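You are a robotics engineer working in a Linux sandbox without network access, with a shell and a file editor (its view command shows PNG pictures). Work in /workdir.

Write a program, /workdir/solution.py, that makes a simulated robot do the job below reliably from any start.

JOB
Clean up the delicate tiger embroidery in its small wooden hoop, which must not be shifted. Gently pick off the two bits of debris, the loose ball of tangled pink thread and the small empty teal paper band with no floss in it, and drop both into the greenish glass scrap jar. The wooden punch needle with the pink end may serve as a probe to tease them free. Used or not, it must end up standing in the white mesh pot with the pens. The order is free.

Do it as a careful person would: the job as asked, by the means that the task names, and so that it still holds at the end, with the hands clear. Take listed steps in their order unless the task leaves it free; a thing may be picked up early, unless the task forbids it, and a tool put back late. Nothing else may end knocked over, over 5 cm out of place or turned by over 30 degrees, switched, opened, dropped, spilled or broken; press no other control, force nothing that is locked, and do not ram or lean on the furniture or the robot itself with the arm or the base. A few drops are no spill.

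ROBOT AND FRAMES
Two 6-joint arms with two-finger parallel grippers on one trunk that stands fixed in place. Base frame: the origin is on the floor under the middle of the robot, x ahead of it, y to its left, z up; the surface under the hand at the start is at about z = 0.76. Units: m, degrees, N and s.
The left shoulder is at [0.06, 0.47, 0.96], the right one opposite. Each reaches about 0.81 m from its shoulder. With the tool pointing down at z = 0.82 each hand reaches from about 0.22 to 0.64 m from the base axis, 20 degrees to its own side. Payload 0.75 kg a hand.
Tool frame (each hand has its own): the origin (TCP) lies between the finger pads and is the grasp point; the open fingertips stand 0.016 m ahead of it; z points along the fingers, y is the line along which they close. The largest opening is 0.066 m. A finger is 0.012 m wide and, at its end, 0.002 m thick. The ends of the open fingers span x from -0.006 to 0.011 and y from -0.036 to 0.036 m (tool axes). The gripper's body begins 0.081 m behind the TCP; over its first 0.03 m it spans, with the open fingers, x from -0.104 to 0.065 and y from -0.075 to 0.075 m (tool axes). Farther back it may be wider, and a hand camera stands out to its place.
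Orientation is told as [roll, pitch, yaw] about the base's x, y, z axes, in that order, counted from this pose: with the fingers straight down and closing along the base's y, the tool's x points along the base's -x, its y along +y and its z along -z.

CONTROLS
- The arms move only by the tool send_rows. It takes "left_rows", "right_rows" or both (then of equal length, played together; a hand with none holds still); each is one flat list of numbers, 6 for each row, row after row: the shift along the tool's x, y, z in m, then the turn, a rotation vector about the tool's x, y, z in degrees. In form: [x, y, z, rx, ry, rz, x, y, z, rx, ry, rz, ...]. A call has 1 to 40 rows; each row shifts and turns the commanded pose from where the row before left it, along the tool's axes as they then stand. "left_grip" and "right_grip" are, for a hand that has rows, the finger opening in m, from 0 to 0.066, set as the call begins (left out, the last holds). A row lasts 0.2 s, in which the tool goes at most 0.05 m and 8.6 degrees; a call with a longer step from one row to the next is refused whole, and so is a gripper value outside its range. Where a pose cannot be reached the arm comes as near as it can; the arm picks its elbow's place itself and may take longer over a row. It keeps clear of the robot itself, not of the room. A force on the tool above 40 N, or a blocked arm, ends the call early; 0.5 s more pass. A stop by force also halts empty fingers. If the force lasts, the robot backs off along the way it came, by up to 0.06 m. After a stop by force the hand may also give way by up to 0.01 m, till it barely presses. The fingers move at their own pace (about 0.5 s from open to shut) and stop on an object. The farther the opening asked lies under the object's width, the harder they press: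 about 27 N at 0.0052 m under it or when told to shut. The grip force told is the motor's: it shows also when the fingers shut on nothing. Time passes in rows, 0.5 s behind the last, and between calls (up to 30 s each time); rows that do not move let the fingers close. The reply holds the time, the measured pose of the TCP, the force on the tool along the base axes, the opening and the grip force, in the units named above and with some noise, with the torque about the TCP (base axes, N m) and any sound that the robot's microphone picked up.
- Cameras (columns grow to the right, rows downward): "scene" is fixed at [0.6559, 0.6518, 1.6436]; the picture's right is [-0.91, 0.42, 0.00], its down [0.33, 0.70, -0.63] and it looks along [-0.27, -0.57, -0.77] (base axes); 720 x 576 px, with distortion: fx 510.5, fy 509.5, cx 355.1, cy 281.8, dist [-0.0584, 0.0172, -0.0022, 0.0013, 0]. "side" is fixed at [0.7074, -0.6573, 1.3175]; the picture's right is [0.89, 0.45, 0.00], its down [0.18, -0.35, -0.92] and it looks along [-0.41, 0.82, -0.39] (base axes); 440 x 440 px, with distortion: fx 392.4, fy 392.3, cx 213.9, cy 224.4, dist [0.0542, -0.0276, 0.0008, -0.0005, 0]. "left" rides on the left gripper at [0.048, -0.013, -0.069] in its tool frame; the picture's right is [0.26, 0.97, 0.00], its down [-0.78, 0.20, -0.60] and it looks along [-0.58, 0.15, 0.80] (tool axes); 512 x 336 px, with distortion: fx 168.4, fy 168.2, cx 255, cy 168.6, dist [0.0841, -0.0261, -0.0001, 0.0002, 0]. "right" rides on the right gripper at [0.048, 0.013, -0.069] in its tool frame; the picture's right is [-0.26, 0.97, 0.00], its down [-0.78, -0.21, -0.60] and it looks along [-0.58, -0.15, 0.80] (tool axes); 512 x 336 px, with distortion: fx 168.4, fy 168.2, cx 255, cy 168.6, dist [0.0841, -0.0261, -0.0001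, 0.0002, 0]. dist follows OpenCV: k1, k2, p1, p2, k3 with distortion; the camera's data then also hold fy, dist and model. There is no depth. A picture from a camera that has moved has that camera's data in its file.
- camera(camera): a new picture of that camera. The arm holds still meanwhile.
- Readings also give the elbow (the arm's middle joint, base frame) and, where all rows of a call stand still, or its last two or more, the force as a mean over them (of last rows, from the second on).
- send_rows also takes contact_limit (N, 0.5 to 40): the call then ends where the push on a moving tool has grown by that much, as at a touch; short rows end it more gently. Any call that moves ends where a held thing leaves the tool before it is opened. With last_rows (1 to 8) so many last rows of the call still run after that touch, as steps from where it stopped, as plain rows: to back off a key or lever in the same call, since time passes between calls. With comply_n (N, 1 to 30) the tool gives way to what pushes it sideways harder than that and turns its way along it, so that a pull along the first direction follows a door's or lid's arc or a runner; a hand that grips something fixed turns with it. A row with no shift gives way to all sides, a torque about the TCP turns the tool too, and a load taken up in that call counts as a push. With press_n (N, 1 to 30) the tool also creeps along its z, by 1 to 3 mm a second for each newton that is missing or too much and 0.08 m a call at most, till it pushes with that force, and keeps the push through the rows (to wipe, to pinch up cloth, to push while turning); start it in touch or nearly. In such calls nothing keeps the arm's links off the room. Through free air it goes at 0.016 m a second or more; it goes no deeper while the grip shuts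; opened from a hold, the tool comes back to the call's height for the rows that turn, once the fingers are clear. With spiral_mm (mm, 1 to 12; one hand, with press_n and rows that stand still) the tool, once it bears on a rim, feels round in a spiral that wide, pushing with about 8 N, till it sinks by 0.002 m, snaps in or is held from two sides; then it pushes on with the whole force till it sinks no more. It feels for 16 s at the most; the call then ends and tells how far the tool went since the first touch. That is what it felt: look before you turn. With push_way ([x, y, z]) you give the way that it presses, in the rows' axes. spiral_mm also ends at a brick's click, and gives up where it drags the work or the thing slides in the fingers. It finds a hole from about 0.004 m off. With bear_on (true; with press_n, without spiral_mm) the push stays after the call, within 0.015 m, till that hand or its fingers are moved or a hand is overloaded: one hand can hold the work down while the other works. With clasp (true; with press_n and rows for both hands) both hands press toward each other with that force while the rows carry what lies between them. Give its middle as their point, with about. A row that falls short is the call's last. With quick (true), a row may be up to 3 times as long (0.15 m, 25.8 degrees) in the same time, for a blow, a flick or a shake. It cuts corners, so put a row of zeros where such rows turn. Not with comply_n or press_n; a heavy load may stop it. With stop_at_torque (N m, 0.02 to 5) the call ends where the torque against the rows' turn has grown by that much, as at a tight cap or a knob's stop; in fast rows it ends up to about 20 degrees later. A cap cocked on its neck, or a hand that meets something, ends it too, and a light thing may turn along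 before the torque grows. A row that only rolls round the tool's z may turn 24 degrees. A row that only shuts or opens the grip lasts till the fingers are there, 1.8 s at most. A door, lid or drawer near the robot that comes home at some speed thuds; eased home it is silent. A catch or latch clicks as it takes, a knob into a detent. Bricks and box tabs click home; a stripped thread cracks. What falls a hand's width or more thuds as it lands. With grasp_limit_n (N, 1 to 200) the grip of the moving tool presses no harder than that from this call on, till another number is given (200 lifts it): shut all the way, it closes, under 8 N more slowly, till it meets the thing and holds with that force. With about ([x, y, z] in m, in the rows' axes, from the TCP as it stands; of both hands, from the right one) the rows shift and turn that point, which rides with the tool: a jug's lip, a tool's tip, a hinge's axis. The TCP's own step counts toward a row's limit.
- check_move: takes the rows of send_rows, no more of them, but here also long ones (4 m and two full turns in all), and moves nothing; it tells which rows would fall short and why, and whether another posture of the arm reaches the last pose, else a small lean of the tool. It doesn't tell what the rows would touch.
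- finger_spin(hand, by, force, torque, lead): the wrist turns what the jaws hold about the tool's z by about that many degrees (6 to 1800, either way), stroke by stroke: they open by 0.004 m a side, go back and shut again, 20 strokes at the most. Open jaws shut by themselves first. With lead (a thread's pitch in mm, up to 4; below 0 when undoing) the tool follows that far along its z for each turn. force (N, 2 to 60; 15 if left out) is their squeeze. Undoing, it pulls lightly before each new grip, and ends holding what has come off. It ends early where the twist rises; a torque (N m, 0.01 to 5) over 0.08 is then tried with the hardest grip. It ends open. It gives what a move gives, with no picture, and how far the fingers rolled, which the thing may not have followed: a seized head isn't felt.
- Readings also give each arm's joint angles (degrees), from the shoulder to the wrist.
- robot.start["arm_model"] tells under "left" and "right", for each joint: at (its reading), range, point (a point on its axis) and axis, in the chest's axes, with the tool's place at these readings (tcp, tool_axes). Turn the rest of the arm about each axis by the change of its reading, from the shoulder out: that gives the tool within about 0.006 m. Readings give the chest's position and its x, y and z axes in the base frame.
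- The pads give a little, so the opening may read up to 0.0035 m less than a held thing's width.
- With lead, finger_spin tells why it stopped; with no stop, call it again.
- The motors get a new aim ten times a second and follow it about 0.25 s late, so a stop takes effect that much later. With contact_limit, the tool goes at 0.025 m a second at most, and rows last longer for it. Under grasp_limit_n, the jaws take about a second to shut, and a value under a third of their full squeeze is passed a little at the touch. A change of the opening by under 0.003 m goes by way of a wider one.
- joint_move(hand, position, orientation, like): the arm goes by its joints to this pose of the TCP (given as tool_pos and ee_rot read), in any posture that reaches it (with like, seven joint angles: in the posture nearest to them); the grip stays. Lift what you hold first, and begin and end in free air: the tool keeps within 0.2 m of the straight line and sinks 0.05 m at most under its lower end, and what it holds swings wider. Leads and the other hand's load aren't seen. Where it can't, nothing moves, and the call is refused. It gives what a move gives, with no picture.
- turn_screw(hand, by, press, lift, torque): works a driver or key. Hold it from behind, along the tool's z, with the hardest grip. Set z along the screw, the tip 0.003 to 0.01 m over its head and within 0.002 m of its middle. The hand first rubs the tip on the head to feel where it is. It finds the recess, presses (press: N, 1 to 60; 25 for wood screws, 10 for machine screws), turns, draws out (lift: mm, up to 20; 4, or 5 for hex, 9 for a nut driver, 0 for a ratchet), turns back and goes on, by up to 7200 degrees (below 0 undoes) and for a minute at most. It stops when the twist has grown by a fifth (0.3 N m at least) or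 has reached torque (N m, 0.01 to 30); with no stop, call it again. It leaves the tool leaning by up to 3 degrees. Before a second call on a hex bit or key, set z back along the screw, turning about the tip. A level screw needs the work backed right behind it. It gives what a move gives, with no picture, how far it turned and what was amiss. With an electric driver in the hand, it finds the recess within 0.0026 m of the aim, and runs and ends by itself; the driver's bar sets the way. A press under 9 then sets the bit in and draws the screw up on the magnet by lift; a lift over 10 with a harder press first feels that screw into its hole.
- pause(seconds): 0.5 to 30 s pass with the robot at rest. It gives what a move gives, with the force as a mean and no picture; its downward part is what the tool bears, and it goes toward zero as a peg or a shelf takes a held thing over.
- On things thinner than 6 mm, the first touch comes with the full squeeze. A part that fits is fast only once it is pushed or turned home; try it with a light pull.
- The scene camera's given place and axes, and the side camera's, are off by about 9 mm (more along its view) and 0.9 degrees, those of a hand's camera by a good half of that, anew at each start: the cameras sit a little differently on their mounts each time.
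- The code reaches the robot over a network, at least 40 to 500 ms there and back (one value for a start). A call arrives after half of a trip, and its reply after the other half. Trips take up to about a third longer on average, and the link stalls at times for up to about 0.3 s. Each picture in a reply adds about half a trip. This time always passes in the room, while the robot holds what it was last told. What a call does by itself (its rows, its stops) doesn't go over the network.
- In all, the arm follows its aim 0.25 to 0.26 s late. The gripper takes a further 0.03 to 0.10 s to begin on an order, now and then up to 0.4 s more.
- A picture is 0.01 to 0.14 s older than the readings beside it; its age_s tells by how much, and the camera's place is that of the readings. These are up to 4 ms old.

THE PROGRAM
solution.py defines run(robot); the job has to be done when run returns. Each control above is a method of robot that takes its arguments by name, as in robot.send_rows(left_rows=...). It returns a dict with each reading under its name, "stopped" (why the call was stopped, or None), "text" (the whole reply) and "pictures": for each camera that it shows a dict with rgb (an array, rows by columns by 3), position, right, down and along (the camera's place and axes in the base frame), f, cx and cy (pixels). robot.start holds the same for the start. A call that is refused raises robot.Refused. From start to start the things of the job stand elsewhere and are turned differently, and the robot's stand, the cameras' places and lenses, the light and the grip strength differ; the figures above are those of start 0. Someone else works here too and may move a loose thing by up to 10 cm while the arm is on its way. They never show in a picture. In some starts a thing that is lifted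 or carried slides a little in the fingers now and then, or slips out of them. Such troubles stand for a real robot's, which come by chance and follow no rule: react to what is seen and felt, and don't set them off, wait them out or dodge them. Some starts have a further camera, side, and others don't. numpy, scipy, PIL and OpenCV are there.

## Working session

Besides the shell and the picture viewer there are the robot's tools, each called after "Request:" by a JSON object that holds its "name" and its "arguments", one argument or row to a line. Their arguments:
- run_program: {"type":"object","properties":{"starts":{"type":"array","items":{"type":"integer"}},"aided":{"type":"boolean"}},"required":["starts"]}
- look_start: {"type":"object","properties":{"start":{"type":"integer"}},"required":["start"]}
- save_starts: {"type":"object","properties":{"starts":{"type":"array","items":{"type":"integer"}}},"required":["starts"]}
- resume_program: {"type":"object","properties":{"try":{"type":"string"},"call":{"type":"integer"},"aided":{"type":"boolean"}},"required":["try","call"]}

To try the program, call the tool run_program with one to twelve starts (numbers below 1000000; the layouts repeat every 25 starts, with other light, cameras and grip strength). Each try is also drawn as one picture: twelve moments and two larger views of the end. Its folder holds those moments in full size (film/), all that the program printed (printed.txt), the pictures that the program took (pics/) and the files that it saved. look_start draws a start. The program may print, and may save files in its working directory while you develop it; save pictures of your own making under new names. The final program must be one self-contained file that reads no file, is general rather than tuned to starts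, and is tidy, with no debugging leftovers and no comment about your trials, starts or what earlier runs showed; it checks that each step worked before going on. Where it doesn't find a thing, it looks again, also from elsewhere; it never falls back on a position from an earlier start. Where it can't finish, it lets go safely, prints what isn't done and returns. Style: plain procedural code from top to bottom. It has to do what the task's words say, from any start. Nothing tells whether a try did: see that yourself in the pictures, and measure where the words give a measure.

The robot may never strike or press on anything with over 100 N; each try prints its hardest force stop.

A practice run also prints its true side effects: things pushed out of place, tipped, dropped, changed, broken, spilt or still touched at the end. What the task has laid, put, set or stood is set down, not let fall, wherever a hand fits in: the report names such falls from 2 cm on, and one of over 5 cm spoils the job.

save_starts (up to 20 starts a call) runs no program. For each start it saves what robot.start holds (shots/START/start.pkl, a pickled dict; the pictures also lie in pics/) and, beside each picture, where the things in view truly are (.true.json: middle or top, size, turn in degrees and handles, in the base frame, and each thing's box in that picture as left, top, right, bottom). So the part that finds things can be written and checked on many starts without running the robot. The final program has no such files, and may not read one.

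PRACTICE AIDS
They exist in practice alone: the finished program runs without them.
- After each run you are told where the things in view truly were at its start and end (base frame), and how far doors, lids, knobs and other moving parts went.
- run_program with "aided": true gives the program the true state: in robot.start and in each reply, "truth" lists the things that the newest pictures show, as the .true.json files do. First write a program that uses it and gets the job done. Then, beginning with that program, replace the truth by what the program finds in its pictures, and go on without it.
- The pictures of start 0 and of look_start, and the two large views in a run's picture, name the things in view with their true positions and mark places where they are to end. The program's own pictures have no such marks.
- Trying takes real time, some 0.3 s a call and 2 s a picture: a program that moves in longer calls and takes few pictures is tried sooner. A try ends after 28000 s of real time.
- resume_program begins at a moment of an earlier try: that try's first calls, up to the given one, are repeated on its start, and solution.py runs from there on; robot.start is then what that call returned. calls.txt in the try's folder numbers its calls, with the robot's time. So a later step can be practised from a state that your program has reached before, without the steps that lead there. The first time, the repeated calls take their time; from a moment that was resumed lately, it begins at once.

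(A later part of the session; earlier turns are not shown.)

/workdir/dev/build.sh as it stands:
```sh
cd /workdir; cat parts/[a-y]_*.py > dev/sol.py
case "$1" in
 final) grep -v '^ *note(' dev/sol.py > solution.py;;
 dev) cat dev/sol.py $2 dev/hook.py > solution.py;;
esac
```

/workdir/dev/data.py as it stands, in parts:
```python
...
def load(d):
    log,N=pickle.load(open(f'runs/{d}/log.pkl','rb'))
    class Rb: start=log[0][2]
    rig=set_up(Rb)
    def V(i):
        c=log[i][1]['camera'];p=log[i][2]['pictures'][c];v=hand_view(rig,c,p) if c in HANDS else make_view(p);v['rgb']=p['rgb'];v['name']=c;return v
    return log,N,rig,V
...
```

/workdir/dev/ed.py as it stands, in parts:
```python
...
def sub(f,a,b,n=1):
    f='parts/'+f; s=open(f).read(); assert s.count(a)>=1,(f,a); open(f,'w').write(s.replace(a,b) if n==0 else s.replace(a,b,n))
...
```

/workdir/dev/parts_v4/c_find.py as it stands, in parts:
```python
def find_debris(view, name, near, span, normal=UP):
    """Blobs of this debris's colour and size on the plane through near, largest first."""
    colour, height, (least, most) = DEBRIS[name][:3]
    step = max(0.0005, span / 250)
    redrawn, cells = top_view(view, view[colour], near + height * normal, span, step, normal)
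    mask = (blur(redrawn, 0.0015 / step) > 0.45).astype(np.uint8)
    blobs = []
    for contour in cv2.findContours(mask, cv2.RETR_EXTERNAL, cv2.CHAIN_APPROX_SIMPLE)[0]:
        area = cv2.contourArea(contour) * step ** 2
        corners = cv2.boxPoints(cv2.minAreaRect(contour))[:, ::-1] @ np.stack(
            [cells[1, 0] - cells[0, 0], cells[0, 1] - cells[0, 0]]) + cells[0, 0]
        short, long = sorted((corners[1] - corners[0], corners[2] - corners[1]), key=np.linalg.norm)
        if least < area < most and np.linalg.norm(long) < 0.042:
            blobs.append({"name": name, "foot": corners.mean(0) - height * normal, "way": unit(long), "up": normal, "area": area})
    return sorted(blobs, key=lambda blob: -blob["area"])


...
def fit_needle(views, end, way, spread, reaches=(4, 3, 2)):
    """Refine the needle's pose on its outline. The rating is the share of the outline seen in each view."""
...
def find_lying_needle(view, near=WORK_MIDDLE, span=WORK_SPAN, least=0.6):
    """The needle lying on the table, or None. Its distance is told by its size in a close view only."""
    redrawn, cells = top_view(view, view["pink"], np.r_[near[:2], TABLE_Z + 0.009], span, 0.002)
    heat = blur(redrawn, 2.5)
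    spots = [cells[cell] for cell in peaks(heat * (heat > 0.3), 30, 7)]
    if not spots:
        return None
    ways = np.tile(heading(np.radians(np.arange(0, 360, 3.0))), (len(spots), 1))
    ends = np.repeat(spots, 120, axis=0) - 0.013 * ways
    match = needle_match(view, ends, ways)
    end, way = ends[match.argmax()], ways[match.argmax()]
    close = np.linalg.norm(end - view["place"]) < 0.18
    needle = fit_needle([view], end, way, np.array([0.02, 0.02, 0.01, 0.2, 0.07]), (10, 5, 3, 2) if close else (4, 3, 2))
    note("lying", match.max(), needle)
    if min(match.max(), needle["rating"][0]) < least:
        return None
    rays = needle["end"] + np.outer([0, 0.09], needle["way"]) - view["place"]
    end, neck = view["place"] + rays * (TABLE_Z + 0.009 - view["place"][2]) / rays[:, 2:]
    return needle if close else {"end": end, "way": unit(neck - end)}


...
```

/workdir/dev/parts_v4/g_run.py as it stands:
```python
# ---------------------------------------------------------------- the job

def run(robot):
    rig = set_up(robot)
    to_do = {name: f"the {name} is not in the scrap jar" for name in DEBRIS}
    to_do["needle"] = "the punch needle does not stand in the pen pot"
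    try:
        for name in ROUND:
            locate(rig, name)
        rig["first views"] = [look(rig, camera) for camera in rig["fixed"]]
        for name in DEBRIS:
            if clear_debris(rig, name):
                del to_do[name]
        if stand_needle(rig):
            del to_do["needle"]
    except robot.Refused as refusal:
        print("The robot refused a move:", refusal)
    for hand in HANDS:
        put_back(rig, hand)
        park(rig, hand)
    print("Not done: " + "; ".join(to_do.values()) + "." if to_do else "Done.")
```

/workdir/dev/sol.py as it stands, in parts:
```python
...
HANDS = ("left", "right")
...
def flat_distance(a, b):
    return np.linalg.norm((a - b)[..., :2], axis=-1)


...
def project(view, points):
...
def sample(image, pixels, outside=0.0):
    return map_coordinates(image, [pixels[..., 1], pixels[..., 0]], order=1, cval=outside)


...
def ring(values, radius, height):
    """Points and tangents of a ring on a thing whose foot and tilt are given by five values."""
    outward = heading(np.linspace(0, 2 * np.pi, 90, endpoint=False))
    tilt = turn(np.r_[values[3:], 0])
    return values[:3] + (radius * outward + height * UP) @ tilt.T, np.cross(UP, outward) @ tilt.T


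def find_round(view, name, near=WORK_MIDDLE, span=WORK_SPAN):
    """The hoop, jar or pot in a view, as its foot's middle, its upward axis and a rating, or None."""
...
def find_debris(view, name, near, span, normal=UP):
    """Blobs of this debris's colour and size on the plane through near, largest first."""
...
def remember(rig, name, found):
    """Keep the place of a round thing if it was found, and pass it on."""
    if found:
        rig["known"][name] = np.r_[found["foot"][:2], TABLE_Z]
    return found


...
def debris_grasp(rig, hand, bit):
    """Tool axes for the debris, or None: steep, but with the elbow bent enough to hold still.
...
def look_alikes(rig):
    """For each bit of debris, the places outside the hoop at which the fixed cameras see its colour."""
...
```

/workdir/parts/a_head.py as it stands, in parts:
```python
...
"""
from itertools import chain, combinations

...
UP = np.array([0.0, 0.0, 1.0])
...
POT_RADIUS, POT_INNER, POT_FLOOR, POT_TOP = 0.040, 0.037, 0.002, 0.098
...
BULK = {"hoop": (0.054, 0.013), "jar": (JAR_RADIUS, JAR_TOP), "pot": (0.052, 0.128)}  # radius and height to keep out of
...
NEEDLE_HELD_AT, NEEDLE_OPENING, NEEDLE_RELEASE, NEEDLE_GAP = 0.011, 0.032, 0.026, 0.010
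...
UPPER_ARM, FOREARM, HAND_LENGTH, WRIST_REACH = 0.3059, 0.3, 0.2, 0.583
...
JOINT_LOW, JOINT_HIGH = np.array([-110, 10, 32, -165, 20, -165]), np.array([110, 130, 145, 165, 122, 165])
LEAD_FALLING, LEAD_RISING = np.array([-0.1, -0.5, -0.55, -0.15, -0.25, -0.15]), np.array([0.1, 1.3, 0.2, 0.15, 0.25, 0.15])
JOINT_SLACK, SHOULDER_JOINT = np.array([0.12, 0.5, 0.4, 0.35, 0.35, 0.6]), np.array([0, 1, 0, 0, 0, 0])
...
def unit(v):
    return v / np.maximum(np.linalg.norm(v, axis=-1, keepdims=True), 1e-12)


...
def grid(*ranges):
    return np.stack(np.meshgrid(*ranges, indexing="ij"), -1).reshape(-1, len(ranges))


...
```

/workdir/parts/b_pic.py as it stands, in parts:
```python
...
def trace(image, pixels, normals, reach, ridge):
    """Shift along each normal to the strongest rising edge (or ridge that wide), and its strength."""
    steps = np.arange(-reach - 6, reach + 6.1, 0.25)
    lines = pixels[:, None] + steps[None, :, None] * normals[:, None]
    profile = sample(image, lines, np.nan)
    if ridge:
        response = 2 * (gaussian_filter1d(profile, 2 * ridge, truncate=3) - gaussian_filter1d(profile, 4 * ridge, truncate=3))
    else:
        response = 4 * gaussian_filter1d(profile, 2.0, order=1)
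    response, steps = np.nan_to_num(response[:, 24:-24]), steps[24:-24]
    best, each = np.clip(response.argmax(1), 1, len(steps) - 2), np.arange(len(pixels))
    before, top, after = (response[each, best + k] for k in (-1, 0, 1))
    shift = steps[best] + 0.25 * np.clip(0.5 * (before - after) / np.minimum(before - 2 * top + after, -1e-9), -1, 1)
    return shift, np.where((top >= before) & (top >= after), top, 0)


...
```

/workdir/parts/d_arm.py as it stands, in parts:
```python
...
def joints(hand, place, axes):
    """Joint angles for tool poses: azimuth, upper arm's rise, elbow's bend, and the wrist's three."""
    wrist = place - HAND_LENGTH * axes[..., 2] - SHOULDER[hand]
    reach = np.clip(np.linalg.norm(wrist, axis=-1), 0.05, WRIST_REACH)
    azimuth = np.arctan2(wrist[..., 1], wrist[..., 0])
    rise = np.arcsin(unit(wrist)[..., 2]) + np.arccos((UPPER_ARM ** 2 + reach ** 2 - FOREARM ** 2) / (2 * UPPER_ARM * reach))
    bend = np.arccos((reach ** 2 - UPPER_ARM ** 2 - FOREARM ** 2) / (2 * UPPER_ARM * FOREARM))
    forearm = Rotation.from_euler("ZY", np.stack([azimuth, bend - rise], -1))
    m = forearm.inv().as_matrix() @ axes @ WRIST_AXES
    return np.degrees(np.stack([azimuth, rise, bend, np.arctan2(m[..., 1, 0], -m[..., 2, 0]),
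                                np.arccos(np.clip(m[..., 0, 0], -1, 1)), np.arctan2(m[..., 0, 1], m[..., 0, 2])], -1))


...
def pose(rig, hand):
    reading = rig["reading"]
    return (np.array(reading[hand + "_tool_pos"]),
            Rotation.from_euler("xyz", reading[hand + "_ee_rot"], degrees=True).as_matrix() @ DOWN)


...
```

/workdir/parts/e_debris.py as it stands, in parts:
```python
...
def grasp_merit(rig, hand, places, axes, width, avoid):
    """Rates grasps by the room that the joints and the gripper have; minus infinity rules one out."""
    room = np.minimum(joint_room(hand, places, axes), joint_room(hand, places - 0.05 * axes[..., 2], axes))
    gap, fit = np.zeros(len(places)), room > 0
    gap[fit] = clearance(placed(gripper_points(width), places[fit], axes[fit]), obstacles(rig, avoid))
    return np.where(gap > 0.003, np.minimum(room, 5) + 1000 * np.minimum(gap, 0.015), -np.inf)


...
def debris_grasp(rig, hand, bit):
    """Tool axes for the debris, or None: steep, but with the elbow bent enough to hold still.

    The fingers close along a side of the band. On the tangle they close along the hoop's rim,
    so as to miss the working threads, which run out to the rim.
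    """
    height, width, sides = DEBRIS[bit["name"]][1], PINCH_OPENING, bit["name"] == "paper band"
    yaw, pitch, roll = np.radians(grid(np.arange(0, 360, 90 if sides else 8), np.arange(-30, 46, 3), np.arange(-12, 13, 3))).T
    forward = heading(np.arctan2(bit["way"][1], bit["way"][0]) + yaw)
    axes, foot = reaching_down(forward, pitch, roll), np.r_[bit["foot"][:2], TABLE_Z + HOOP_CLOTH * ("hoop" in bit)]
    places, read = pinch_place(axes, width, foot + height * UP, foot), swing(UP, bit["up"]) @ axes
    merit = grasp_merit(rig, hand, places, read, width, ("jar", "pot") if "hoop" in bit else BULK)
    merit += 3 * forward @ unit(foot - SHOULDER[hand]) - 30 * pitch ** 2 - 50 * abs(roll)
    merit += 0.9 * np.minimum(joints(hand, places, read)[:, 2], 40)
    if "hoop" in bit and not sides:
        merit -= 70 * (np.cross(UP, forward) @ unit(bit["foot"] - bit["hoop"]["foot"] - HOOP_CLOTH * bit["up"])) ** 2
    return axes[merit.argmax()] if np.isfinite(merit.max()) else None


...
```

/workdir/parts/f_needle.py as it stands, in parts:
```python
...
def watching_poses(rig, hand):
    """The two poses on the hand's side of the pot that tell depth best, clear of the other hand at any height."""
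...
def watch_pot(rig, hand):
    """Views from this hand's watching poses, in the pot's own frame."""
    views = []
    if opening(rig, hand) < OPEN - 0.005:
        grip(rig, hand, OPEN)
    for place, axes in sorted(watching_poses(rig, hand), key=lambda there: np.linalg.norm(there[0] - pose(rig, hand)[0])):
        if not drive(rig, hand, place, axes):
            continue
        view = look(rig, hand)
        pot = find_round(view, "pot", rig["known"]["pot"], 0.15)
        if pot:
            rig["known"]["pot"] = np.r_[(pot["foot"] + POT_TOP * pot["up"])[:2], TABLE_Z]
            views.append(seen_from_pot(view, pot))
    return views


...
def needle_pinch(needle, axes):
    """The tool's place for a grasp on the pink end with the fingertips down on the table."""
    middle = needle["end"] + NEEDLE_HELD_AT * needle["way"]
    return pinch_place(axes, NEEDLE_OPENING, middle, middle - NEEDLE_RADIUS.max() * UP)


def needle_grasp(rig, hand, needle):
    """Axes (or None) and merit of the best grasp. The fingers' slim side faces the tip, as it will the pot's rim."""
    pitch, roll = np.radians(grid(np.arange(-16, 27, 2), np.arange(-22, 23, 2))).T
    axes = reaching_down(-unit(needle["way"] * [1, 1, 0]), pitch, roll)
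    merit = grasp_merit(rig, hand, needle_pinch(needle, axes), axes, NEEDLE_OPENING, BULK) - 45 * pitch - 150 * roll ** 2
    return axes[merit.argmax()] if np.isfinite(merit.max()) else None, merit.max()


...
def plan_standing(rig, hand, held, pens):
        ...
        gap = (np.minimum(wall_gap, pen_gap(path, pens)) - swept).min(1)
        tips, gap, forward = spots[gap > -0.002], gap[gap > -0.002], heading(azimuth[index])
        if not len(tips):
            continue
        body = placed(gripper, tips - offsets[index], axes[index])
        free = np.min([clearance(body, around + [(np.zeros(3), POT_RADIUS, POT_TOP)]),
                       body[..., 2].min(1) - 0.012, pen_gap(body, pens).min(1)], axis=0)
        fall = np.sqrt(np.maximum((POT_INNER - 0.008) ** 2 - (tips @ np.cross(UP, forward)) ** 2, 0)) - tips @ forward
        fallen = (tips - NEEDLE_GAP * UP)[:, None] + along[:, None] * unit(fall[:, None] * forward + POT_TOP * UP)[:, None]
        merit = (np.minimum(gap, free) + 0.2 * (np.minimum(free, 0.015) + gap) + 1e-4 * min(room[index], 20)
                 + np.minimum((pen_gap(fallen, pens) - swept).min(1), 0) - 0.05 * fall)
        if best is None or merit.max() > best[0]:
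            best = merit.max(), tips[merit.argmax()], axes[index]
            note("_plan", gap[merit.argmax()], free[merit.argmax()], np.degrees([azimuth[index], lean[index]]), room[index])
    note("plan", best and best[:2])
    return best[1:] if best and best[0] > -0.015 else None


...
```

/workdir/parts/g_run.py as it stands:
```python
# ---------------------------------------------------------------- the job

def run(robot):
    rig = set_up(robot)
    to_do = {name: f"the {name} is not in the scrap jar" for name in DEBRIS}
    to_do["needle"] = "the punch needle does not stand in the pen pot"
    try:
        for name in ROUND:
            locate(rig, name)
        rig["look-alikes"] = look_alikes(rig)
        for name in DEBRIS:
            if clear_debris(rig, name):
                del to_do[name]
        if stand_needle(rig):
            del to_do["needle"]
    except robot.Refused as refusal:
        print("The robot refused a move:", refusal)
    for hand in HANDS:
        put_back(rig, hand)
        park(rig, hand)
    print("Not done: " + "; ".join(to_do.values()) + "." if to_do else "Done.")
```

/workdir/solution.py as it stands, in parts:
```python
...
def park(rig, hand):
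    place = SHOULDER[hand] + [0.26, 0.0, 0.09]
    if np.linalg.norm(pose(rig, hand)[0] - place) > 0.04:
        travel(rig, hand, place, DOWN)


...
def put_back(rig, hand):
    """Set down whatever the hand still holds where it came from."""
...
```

```bash
cd /workdir; python3 dev/rep.py 047 | cut -c1-1000; grep "candidate {name:paper" runs/047_start58/notes.txt | cut -c1-140 | grep "foot:\[0.6" | head -5; grep -v "candidate.*False\| lift \| lying" runs/047_start58/notes.txt | tail -12 | cut -c1-160
```

```text
start56 thread top 14 | e-0.8 tangle[3] gap 2.0 w 21.8 lift(tilt 0.7 miss 0) jar:0 jar:0 cand [564. 302.] True TOUCH(-5.8 8.9N 29.0) e29.0 e-0.5 tangle[4] gap 1.4 w 20.1 jar:171 e1.1 band[3] gap 4.2 w 26.0 lift(tilt 0.6 miss 0) jar:0 jar:0 cand [559.9 275.2] True TOUCH(-3.2 8.7N 29.3) e29.4 e-1.8 e1.5 e0.7 band[4] gap 2.9 w 25.8 jar:268
start57 thread top 10 | e1.4 e0.1 tangle[3] gap 3.0 w 20.1 lift(tilt 0.2 miss 0) jar:0 jar:0 cand [587. 311.] True TOUCH(-3.3 10.5N 27.3) e27.2 e-1.0 tangle[4] gap 0.8 w 21.2 jar:72 e1.4 e-0.1 band[3] gap 2.7 w 26.0 lift(tilt 0.7 miss 0) jar:0 jar:0 cand [593.8 292.7] True TOUCH(-8.0 11.5N 26.3) e26.7 e-0.2 band[3] gap 2.0 w 25.8 jar:369
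start58 thread top 10 | e1.0 tangle[3] gap 4.7 w 23.7 lift(tilt 0.4 miss 0) e-0.6 tangle[3] gap 2.3 w 21.5 lift(tilt 0.5 miss 0) jar:200 e0.0 band[3] gap 2.8 w 25.9 lift(tilt 0.4 miss 0) jar:0 jar:0
start92 thread top 10 | e1.2 e-2.0 e-1.4 e-1.2 e1.6 e1.5 e-0.1 tangle[3] gap 1.4 w 22.2 lift(tilt 0.6 miss 0) jar:0 jar:0 cand [584. 288.] True TOUCH(-5.6 9.9N 28.0) e28.4 e-1.2 e-1.9 e1.3 e4.1 e1.1 tangle[3] gap 1.7 w 17.4 jar:190 e-0.0 band[3] gap 2.0 w 25.6 lift(tilt 0.2 miss 0) jar:0 jar:0 cand [571.4 257.6] True TOUCH(-9.0 8.7N 27.1) e27.1 e-2.1 e1.0 band[5] gap 4.5 w 16.4 jar:0 jar:0 cand [575.1 249.5] True TOUCH(-3.8 10.3N 27.0) e26.9 e-0.8 band[4] gap -0.4 w 26.0 jar:312
172 candidate {name:paper band foot:[0.6195 0.2945 0.76] way:[-0.1961 0.9806 0] up:[0 0 1] area:0.00022} False
179 candidate {name:paper band foot:[0.621 0.298 0.76] way:[-0.1961 0.9806 0] up:[0 0 1] area:0.000144} False
182 candidate {name:paper band foot:[0.617 0.297 0.76] way:[0 1 0] up:[0 0 1] area:0.000182} False
188 candidate {name:paper band foot:[0.628 0.299 0.76] way:[0 1 0] up:[0 0 1] area:0.000236} False
86 shut thread tangle 0.002328 0.0215 4.6
108 jar [-0.0015 -0.0009 0.0015] 0.6258
115 in jar thread tangle 200 0.8433 [-0.047 0.0132 0.2533]
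125 off 0.065 0.06677 [0.0044 -0.0054 0.0008] [-2 -17 17.5] [-16 26.55 35.93 8.354 65.47 -35.66]
127 off 0.024 0.02187 [-0.0018 -0.0013 0.0001] [-0.7 -13.2 17.9] [-15.55 24.5 39.99 7.442 63.25 -36.07]
133 off 0.024 0.009929 [-0.0013 0.0006 0] [0.4 -12.2 17.5] [-15.48 23.12 39.49 7.745 63.78 -35.85]
139 eased True 2.915e-05
139 down paper band 0.002829 [-15.47 22.18 39.5 7.553 63.66 -35.86]
140 shut paper band 0.002829 0.0259 4.4
158 SLIP 0.2763 [0.6201 0.2954 0.9289]
170 in jar paper band 0 0.8207 [-0.0469 0.0103 0.2508]
172 in jar paper band 0 0.7746 [-0.0159 0.0038 0.2439]
```

View /workdir/runs/047_start57/film.png

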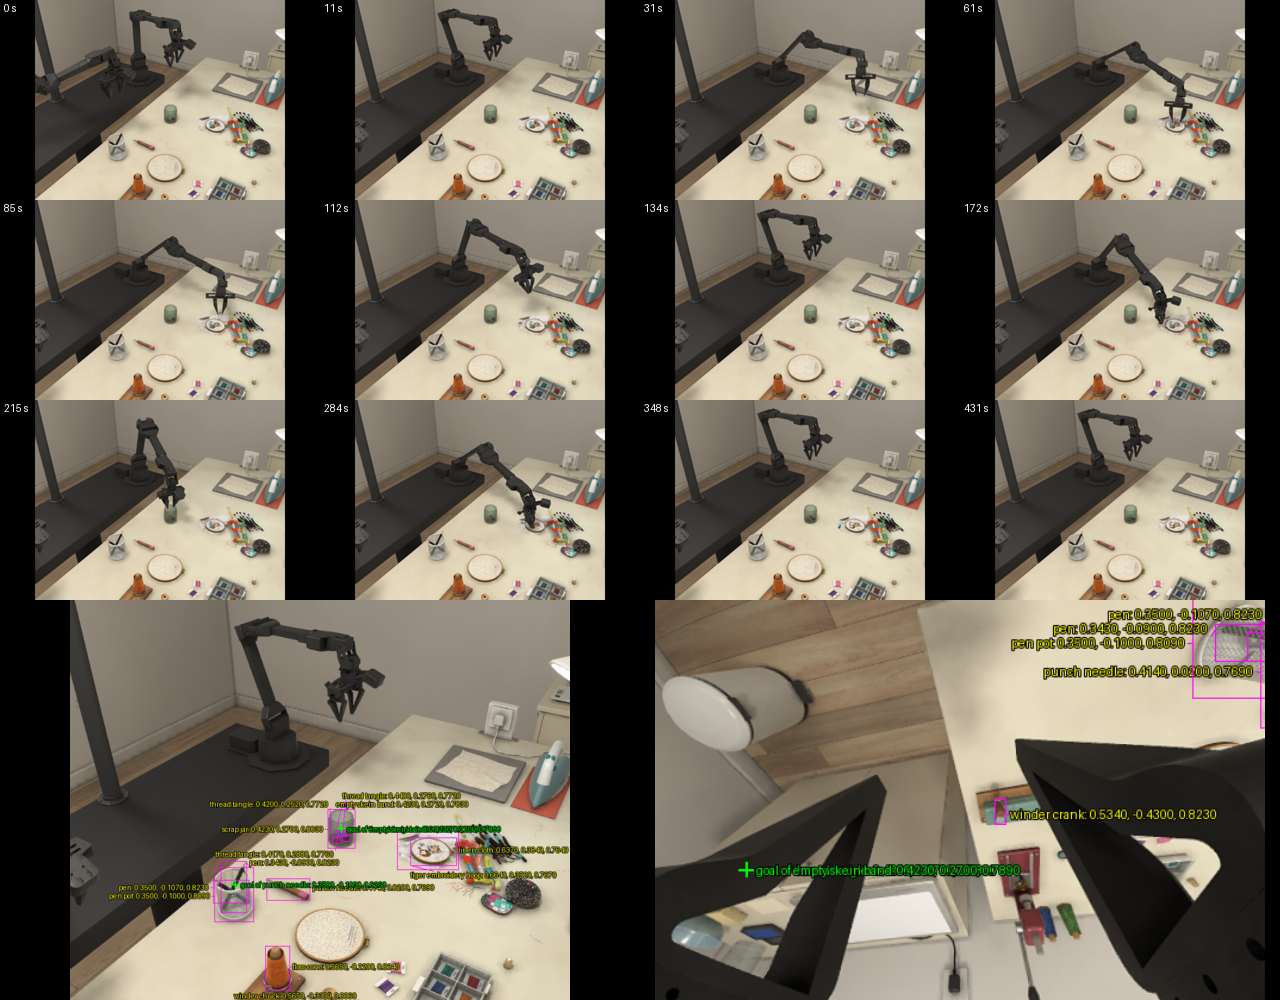

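```bash
cd /workdir; cat > dev/t43.py <<'E'
from data import *
log,N=pickle.load(open(f'runs/{sys.argv[1]}/log.pkl','rb'))
last=None
names=set()
for i,l in enumerate(log):
    for t in l[2].get('truth',[]):
        names.add(t['name'])
        if 'screw' in t['name'] and 'thumb' in t['name']: print(i,t)
        if t['name']=='tiger embroidery hoop':
            s=str({k:v for k,v in t.items() if k not in('box','boxes','camera')})
            if s!=last: print(i,s[:260]); last=s
print(names)
E
python3 dev/t43.py 047_start57 | cut -c1-300 | head -30; grep -n "down\|shut" runs/047_start57/notes.txt | cut -c1-100
```

```text
0 {'name': 'tiger embroidery hoop', 'centre': [0.664, 0.351, 0.767], 'size': [0.108, 0.116, 0.013], 'yaw': -90.0, 'tilt': 0, 'foot_top_z': [0.76, 0.773]}
8 {'name': 'hoop thumb screw', 'centre': [0.721, 0.375, 0.769], 'moves': 'turns', 'axis': [-0.48, 0.88, 0.0], 'pivot': [0.709, 0.398, 0.769], 'now': -0.0, 'shut_open': [-360.0, 360.0]}
9 {'name': 'hoop thumb screw', 'centre': [0.721, 0.375, 0.769], 'moves': 'turns', 'axis': [-0.48, 0.88, 0.0], 'pivot': [0.709, 0.398, 0.769], 'now': -0.0, 'shut_open': [-360.0, 360.0]}
10 {'name': 'hoop thumb screw', 'centre': [0.721, 0.375, 0.769], 'moves': 'turns', 'axis': [-0.48, 0.88, 0.0], 'pivot': [0.709, 0.398, 0.769], 'now': -0.0, 'shut_open': [-360.0, 360.0]}
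11 {'name': 'hoop thumb screw', 'centre': [0.721, 0.375, 0.769], 'moves': 'turns', 'axis': [-0.48, 0.88, 0.0], 'pivot': [0.709, 0.398, 0.769], 'now': -0.0, 'shut_open': [-360.0, 360.0]}
12 {'name': 'hoop thumb screw', 'centre': [0.721, 0.375, 0.769], 'moves': 'turns', 'axis': [-0.48, 0.88, 0.0], 'pivot': [0.709, 0.398, 0.769], 'now': -0.0, 'shut_open': [-360.0, 360.0]}
13 {'name': 'hoop thumb screw', 'centre': [0.721, 0.375, 0.769], 'moves': 'turns', 'axis': [-0.48, 0.88, 0.0], 'pivot': [0.709, 0.398, 0.769], 'now': -0.0, 'shut_open': [-360.0, 360.0]}
14 {'name': 'hoop thumb screw', 'centre': [0.721, 0.375, 0.769], 'moves': 'turns', 'axis': [-0.48, 0.88, 0.0], 'pivot': [0.709, 0.398, 0.769], 'now': -0.0, 'shut_open': [-360.0, 360.0]}
15 {'name': 'hoop thumb screw', 'centre': [0.721, 0.375, 0.769], 'moves': 'turns', 'axis': [-0.48, 0.88, 0.0], 'pivot': [0.709, 0.398, 0.769], 'now': -0.0, 'shut_open': [-360.0, 360.0]}
16 {'name': 'hoop thumb screw', 'centre': [0.721, 0.375, 0.769], 'moves': 'turns', 'axis': [-0.48, 0.88, 0.0], 'pivot': [0.709, 0.398, 0.769], 'now': -0.0, 'shut_open': [-360.0, 360.0]}
17 {'name': 'hoop thumb screw', 'centre': [0.721, 0.375, 0.769], 'moves': 'turns', 'axis': [-0.48, 0.88, 0.0], 'pivot': [0.709, 0.398, 0.769], 'now': -0.0, 'shut_open': [-360.0, 360.0]}
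18 {'name': 'hoop thumb screw', 'centre': [0.721, 0.375, 0.769], 'moves': 'turns', 'axis': [-0.48, 0.88, 0.0], 'pivot': [0.709, 0.398, 0.769], 'now': -0.0, 'shut_open': [-360.0, 360.0]}
19 {'name': 'hoop thumb screw', 'centre': [0.721, 0.375, 0.769], 'moves': 'turns', 'axis': [-0.48, 0.88, 0.0], 'pivot': [0.709, 0.398, 0.769], 'now': -0.0, 'shut_open': [-360.0, 360.0]}
20 {'name': 'hoop thumb screw', 'centre': [0.721, 0.375, 0.769], 'moves': 'turns', 'axis': [-0.48, 0.88, 0.0], 'pivot': [0.709, 0.398, 0.769], 'now': -0.0, 'shut_open': [-360.0, 360.0]}
21 {'name': 'hoop thumb screw', 'centre': [0.721, 0.375, 0.769], 'moves': 'turns', 'axis': [-0.48, 0.88, 0.0], 'pivot': [0.709, 0.398, 0.769], 'now': -0.0, 'shut_open': [-360.0, 360.0]}
22 {'name': 'hoop thumb screw', 'centre': [0.721, 0.375, 0.769], 'moves': 'turns', 'axis': [-0.48, 0.88, 0.0], 'pivot': [0.709, 0.398, 0.769], 'now': -0.0, 'shut_open': [-360.0, 360.0]}
23 {'name': 'hoop thumb screw', 'centre': [0.721, 0.375, 0.769], 'moves': 'turns', 'axis': [-0.48, 0.88, 0.0], 'pivot': [0.709, 0.398, 0.769], 'now': -0.0, 'shut_open': [-360.0, 360.0]}
24 {'name': 'hoop thumb screw', 'centre': [0.721, 0.375, 0.769], 'moves': 'turns', 'axis': [-0.48, 0.88, 0.0], 'pivot': [0.709, 0.398, 0.769], 'now': -0.0, 'shut_open': [-360.0, 360.0]}
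25 {'name': 'hoop thumb screw', 'centre': [0.721, 0.375, 0.769], 'moves': 'turns', 'axis': [-0.48, 0.88, 0.0], 'pivot': [0.709, 0.398, 0.769], 'now': -0.0, 'shut_open': [-360.0, 360.0]}
26 {'name': 'hoop thumb screw', 'centre': [0.721, 0.375, 0.769], 'moves': 'turns', 'axis': [-0.48, 0.88, 0.0], 'pivot': [0.709, 0.398, 0.769], 'now': -0.0, 'shut_open': [-360.0, 360.0]}
27 {'name': 'hoop thumb screw', 'centre': [0.721, 0.375, 0.769], 'moves': 'turns', 'axis': [-0.48, 0.88, 0.0], 'pivot': [0.709, 0.398, 0.769], 'now': -0.0, 'shut_open': [-360.0, 360.0]}
28 {'name': 'hoop thumb screw', 'centre': [0.721, 0.375, 0.769], 'moves': 'turns', 'axis': [-0.48, 0.88, 0.0], 'pivot': [0.709, 0.398, 0.769], 'now': -0.0, 'shut_open': [-360.0, 360.0]}
29 {'name': 'hoop thumb screw', 'centre': [0.721, 0.375, 0.769], 'moves': 'turns', 'axis': [-0.48, 0.88, 0.0], 'pivot': [0.709, 0.398, 0.769], 'now': -0.0, 'shut_open': [-360.0, 360.0]}
30 {'name': 'hoop thumb screw', 'centre': [0.721, 0.375, 0.769], 'moves': 'turns', 'axis': [-0.48, 0.88, 0.0], 'pivot': [0.709, 0.398, 0.769], 'now': -0.0, 'shut_open': [-360.0, 360.0]}
31 {'name': 'hoop thumb screw', 'centre': [0.721, 0.375, 0.769], 'moves': 'turns', 'axis': [-0.48, 0.88, 0.0], 'pivot': [0.709, 0.398, 0.769], 'now': -0.0, 'shut_open': [-360.0, 360.0]}
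32 {'name': 'hoop thumb screw', 'centre': [0.721, 0.375, 0.769], 'moves': 'turns', 'axis': [-0.48, 0.88, 0.0], 'pivot': [0.709, 0.398, 0.769], 'now': -0.0, 'shut_open': [-360.0, 360.0]}
33 {'name': 'hoop thumb screw', 'centre': [0.721, 0.375, 0.769], 'moves': 'turns', 'axis': [-0.48, 0.88, 0.0], 'pivot': [0.709, 0.398, 0.769], 'now': -0.0, 'shut_open': [-360.0, 360.0]}
34 {'name': 'hoop thumb screw', 'centre': [0.721, 0.375, 0.769], 'moves': 'turns', 'axis': [-0.48, 0.88, 0.0], 'pivot': [0.709, 0.398, 0.769], 'now': -0.0, 'shut_open': [-360.0, 360.0]}
35 {'name': 'hoop thumb screw', 'centre': [0.721, 0.375, 0.769], 'moves': 'turns', 'axis': [-0.48, 0.88, 0.0], 'pivot': [0.709, 0.398, 0.769], 'now': -0.0, 'shut_open': [-360.0, 360.0]}
36 {'name': 'hoop thumb screw', 'centre': [0.721, 0.375, 0.769], 'moves': 'turns', 'axis': [-0.48, 0.88, 0.0], 'pivot': [0.709, 0.398, 0.769], 'now': -0.0, 'shut_open': [-360.0, 360.0]}
6:38 down thread tangle 0.002905 [-2.39 20.23 37.78 -24.54 65.61 73.55]
7:39 shut thread tangle 0.003005 0.0201 7.5
34:107 down thread tangle 0.0008 [-16.95 32.21 61.64 6.494 53.92 -41.86]
35:108 shut thread tangle 0.0008 0.0212 1.9
43:162 down paper band 0.002696 [-15.97 23.08 41.71 9.432 60.97 -41.7]
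44:163 shut paper band 0.002696 0.026 8.2
71:229 down paper band 0.0016 [-20.2 33.77 65.49 12.06 47.24 -44.07]
72:230 shut paper band 0.002 0.0258 7.9Traceback (most recent call last):
  File "/workdir/dev/t43.py", line 8, in <module>
    if 'screw' in t['name'] and 'thumb' in t['name']: print(i,t)
                                                      ~~~~~^^^^^
BrokenPipeError: [Errno 32] Broken pipe
```

```bash
cd /workdir; cat > dev/t43.py <<'E'
from data import *
log,N=pickle.load(open(f'runs/{sys.argv[1]}/log.pkl','rb'))
last={}
for i,l in enumerate(log):
    for t in l[2].get('truth',[]):
        if t['name'] in('tiger embroidery hoop','hoop thumb screw'):
            s=str([t.get(k) for k in('centre','yaw','tilt','now')])
            if s!=last.get(t['name']): print(i,t['name'],s); last[t['name']]=s
E
python3 dev/t43.py 047_start57 | head -30; grep -h "hoop thumb" runs/04*/printed.txt | head -2
```

```text
0 tiger embroidery hoop [[0.664, 0.351, 0.767], -90.0, 0, None]
8 hoop thumb screw [[0.721, 0.375, 0.769], None, None, -0.0]
40 hoop thumb screw [[0.721, 0.375, 0.769], None, None, 0.0]
108 tiger embroidery hoop [[0.664, 0.351, 0.767], -89.0, 0, None]
108 hoop thumb screw [[0.721, 0.376, 0.769], None, None, -0.0]
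109 hoop thumb screw [[0.72, 0.376, 0.769], None, None, -0.0]
187 hoop thumb screw [[0.721, 0.376, 0.769], None, None, -0.0]
219 hoop thumb screw [[0.72, 0.376, 0.769], None, None, -0.0]
220 hoop thumb screw [[0.721, 0.376, 0.769], None, None, -0.0]
226 hoop thumb screw [[0.721, 0.376, 0.769], None, None, 0.0]
227 hoop thumb screw [[0.721, 0.376, 0.769], None, None, -0.0]
229 hoop thumb screw [[0.721, 0.376, 0.769], None, None, 0.0]
230 hoop thumb screw [[0.721, 0.376, 0.769], None, None, -0.0]
231 tiger embroidery hoop [[0.664, 0.352, 0.767], -90.0, 0, None]
231 hoop thumb screw [[0.721, 0.376, 0.769], None, None, 15.9]
```

```bash
cd /workdir; cat > dev/t44.py <<'E'
from data import *
import sol
d='047_start58';name='paper band'
log,N,rig,V=load(d)
cams=[i for i,l in enumerate(log) if l[0]=='camera']
fx={}
for i in cams[:8]:
    if log[i][1]['camera'] not in HANDS: fx[log[i][1]['camera']]=V(i)
sol.look=lambda rig,c:fx[c]
rig['look-alikes']=look_alikes(rig)
rig['known']['jar']=np.array([.518,.201,.76])
for i in [c for c in cams if 158<c<190]:
    v=V(i)
    if 'hoop' not in rig['known']: remember(rig,'hoop',find_round(v,'hoop',np.array([.66,.33,0]),.1))
    for b in find_debris(v,name,np.array([.62,.29,.76]),.04):
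        a=sample(v["bare"], project(v, ring(np.r_[b["foot"], 0, 0], 0.023, 0.003)[0])).mean()
        old = flat_distance(rig["look-alikes"][name], b["foot"]) < 0.004 + v["slack"] / 3
        print(i,v['name'],b['foot'],b['way'],flat_distance(b['foot'],rig['known']['hoop']),a,old.sum(),debris_grasp(rig,'left',b) is not None)
E
python3 dev/t44.py
```

```text
164 left [0.6191 0.2948 0.76  ] [-0.156   0.9878  0.    ] 0.06886793120160603 0.98014206 0 False
170 left [0.6236 0.297  0.76  ] [-0.0434  0.9991  0.    ] 0.06463441954765192 0.9213291 0 False
172 left [0.6242 0.2976 0.76  ] [-0.1414  0.9899  0.    ] 0.06372579349119956 0.9235251 0 False
178 left [0.6209 0.2975 0.76  ] [-0.0624  0.9981  0.    ] 0.06565053369084495 0.9989054 0 False
181 left [0.6172 0.2963 0.76  ] [-0.1414  0.9899  0.    ] 0.06867009561585825 0.999791 0 False
184 left [0.6103 0.2965 0.76  ] [0. 1. 0.] 0.07271367844590634 0.6491682 0 False
187 left [0.628  0.2983 0.76  ] [0. 1. 0.] 0.061357079432584054 0.90258926 0 False
```

```bash
cd /workdir; python3 - <<'E'
import sys; sys.path.insert(0,'dev')
from ed import *
sub('g_run.py','''    except robot.Refused as refusal:
        print("The robot refused a move:", refusal)
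    for hand in HANDS:
        put_back(rig, hand)
        park(rig, hand)
''','''    except (robot.Refused, ValueError) as reason:
        print("The job was broken off:", reason)
    for hand in HANDS:
        with suppress(robot.Refused):
            put_back(rig, hand)
            park(rig, hand)
''')
sub('a_head.py','from itertools','from contextlib import suppress\nfrom itertools')
E
sh dev/build.sh final; python3 - <<'E'
import ast,re
s=open('/workdir/solution.py').read();t=ast.parse(s)
names=[n.id for n in ast.walk(t) if isinstance(n,ast.Name)]
top=[x.id for n in t.body if isinstance(n,ast.Assign) for tg in n.targets for x in ast.walk(tg) if isinstance(x,ast.Name)]
print('unused const',[k for k in top if names.count(k)<2])
print('unused func',[n.name for n in t.body if isinstance(n,ast.FunctionDef) and n.name not in names])
for f in t.body:
    if isinstance(f,ast.FunctionDef):
        st={n.id for n in ast.walk(f) if isinstance(n,ast.Name) and isinstance(n.ctx,ast.Store)}|{a.arg for a in f.args.args}
        ld={n.id for n in ast.walk(f) if isinstance(n,ast.Name) and isinstance(n.ctx,ast.Load)}
        if st-ld-{'_'}: print(f.name,st-ld)
print('note' in names, len(s.splitlines()))
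for i,l in enumerate(s.splitlines()):
    if len(l)>120: print(i+1,len(l),l[:60])
E
python3 -m pyflakes solution.py 2>&1 | head -3
```

```text
unused const []
unused func ['run']
find_debris {'short'}
False 1170
59 123 LEAD_FALLING, LEAD_RISING = np.array([-0.1, -0.5, -0.55, -0.
174 126         response = 2 * (gaussian_filter1d(profile, 2 * ridge
297 130             blobs.append({"name": name, "foot": corners.mean
355 121     needle = fit_needle([view], end, way, np.array([0.02, 0.
418 125     rise = np.arcsin(unit(wrist)[..., 2]) + np.arccos((UPPER
792 126     yaw, pitch, roll = np.radians(grid(np.arange(0, 360, 90 
959 122     for place, axes in sorted(watching_poses(rig, hand), key
986 121     merit = grasp_merit(rig, hand, needle_pinch(needle, axes
1042 123         fallen = (tips - NEEDLE_GAP * UP)[:, None] + along[:
python3.13: No module named pyflakes
```

```bash
cd /workdir; python3 - <<'E'
import sys; sys.path.insert(0,'dev')
from ed import *
sub('a_head.py','LEAD_FALLING, LEAD_RISING = np.array([-0.1, -0.5, -0.55, -0.15, -0.25, -0.15]), np.array([0.1, 1.3, 0.2, 0.15, 0.25, 0.15])',
 'LEAD_FALLING = np.array([-0.1, -0.5, -0.55, -0.15, -0.25, -0.15])\nLEAD_RISING = np.array([0.1, 1.3, 0.2, 0.15, 0.25, 0.15])')
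sub('b_pic.py','''        response = 2 * (gaussian_filter1d(profile, 2 * ridge, truncate=3) - gaussian_filter1d(profile, 4 * ridge, truncate=3))
''','''        narrow, wide = (gaussian_filter1d(profile, sigma, truncate=3) for sigma in (2 * ridge, 4 * ridge))
        response = 2 * (narrow - wide)
''')
sub('c_find.py','''        short, long = sorted((corners[1] - corners[0], corners[2] - corners[1]), key=np.linalg.norm)
        if least < area < most and np.linalg.norm(long) < 0.042:
            blobs.append({"name": name, "foot": corners.mean(0) - height * normal, "way": unit(long), "up": normal, "area": area})
''','''        length = max(corners[2] - corners[1], corners[1] - corners[0], key=np.linalg.norm)
        if least < area < most and np.linalg.norm(length) < 0.042:
            blobs.append({"name": name, "foot": corners.mean(0) - height * normal, "way": unit(length),
                          "up": normal, "area": area})
''')
sub('c_find.py','''    needle = fit_needle([view], end, way, np.array([0.02, 0.02, 0.01, 0.2, 0.07]), (10, 5, 3, 2) if close else (4, 3, 2))
''','''    reaches = (10, 5, 3, 2) if close else (4, 3, 2)
    needle = fit_needle([view], end, way, np.array([0.02, 0.02, 0.01, 0.2, 0.07]), reaches)
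''')
sub('d_arm.py','''    rise = np.arcsin(unit(wrist)[..., 2]) + np.arccos((UPPER_ARM ** 2 + reach ** 2 - FOREARM ** 2) / (2 * UPPER_ARM * reach))
''','''    rise = np.arccos((UPPER_ARM ** 2 + reach ** 2 - FOREARM ** 2) / (2 * UPPER_ARM * reach))
    rise = rise + np.arcsin(unit(wrist)[..., 2])
''')
sub('e_debris.py','''    yaw, pitch, roll = np.radians(grid(np.arange(0, 360, 90 if sides else 8), np.arange(-30, 46, 3), np.arange(-12, 13, 3))).T
''','''    yaws = np.arange(0, 360, 90 if sides else 8)
    yaw, pitch, roll = np.radians(grid(yaws, np.arange(-30, 46, 3), np.arange(-12, 13, 3))).T
''')
sub('f_needle.py','''    for place, axes in sorted(watching_poses(rig, hand), key=lambda there: np.linalg.norm(there[0] - pose(rig, hand)[0])):
''','''    here = pose(rig, hand)[0]
    for place, axes in sorted(watching_poses(rig, hand), key=lambda there: np.linalg.norm(there[0] - here)):
''')
sub('f_needle.py','''    merit = grasp_merit(rig, hand, needle_pinch(needle, axes), axes, NEEDLE_OPENING, BULK) - 45 * pitch - 150 * roll ** 2
''','''    merit = grasp_merit(rig, hand, needle_pinch(needle, axes), axes, NEEDLE_OPENING, BULK)
    merit -= 45 * pitch + 150 * roll ** 2
''')
sub('f_needle.py','''        fallen = (tips - NEEDLE_GAP * UP)[:, None] + along[:, None] * unit(fall[:, None] * forward + POT_TOP * UP)[:, None]
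''','''        leaning = unit(fall[:, None] * forward + POT_TOP * UP)
        fallen = (tips - NEEDLE_GAP * UP)[:, None] + along[:, None] * leaning[:, None]
''')
E
sh dev/build.sh final; awk 'length>120' solution.py; python3 -c "import solution"; rm -rf __pycache__; cp -r parts dev/parts_v5
```

```text
(no output)
```

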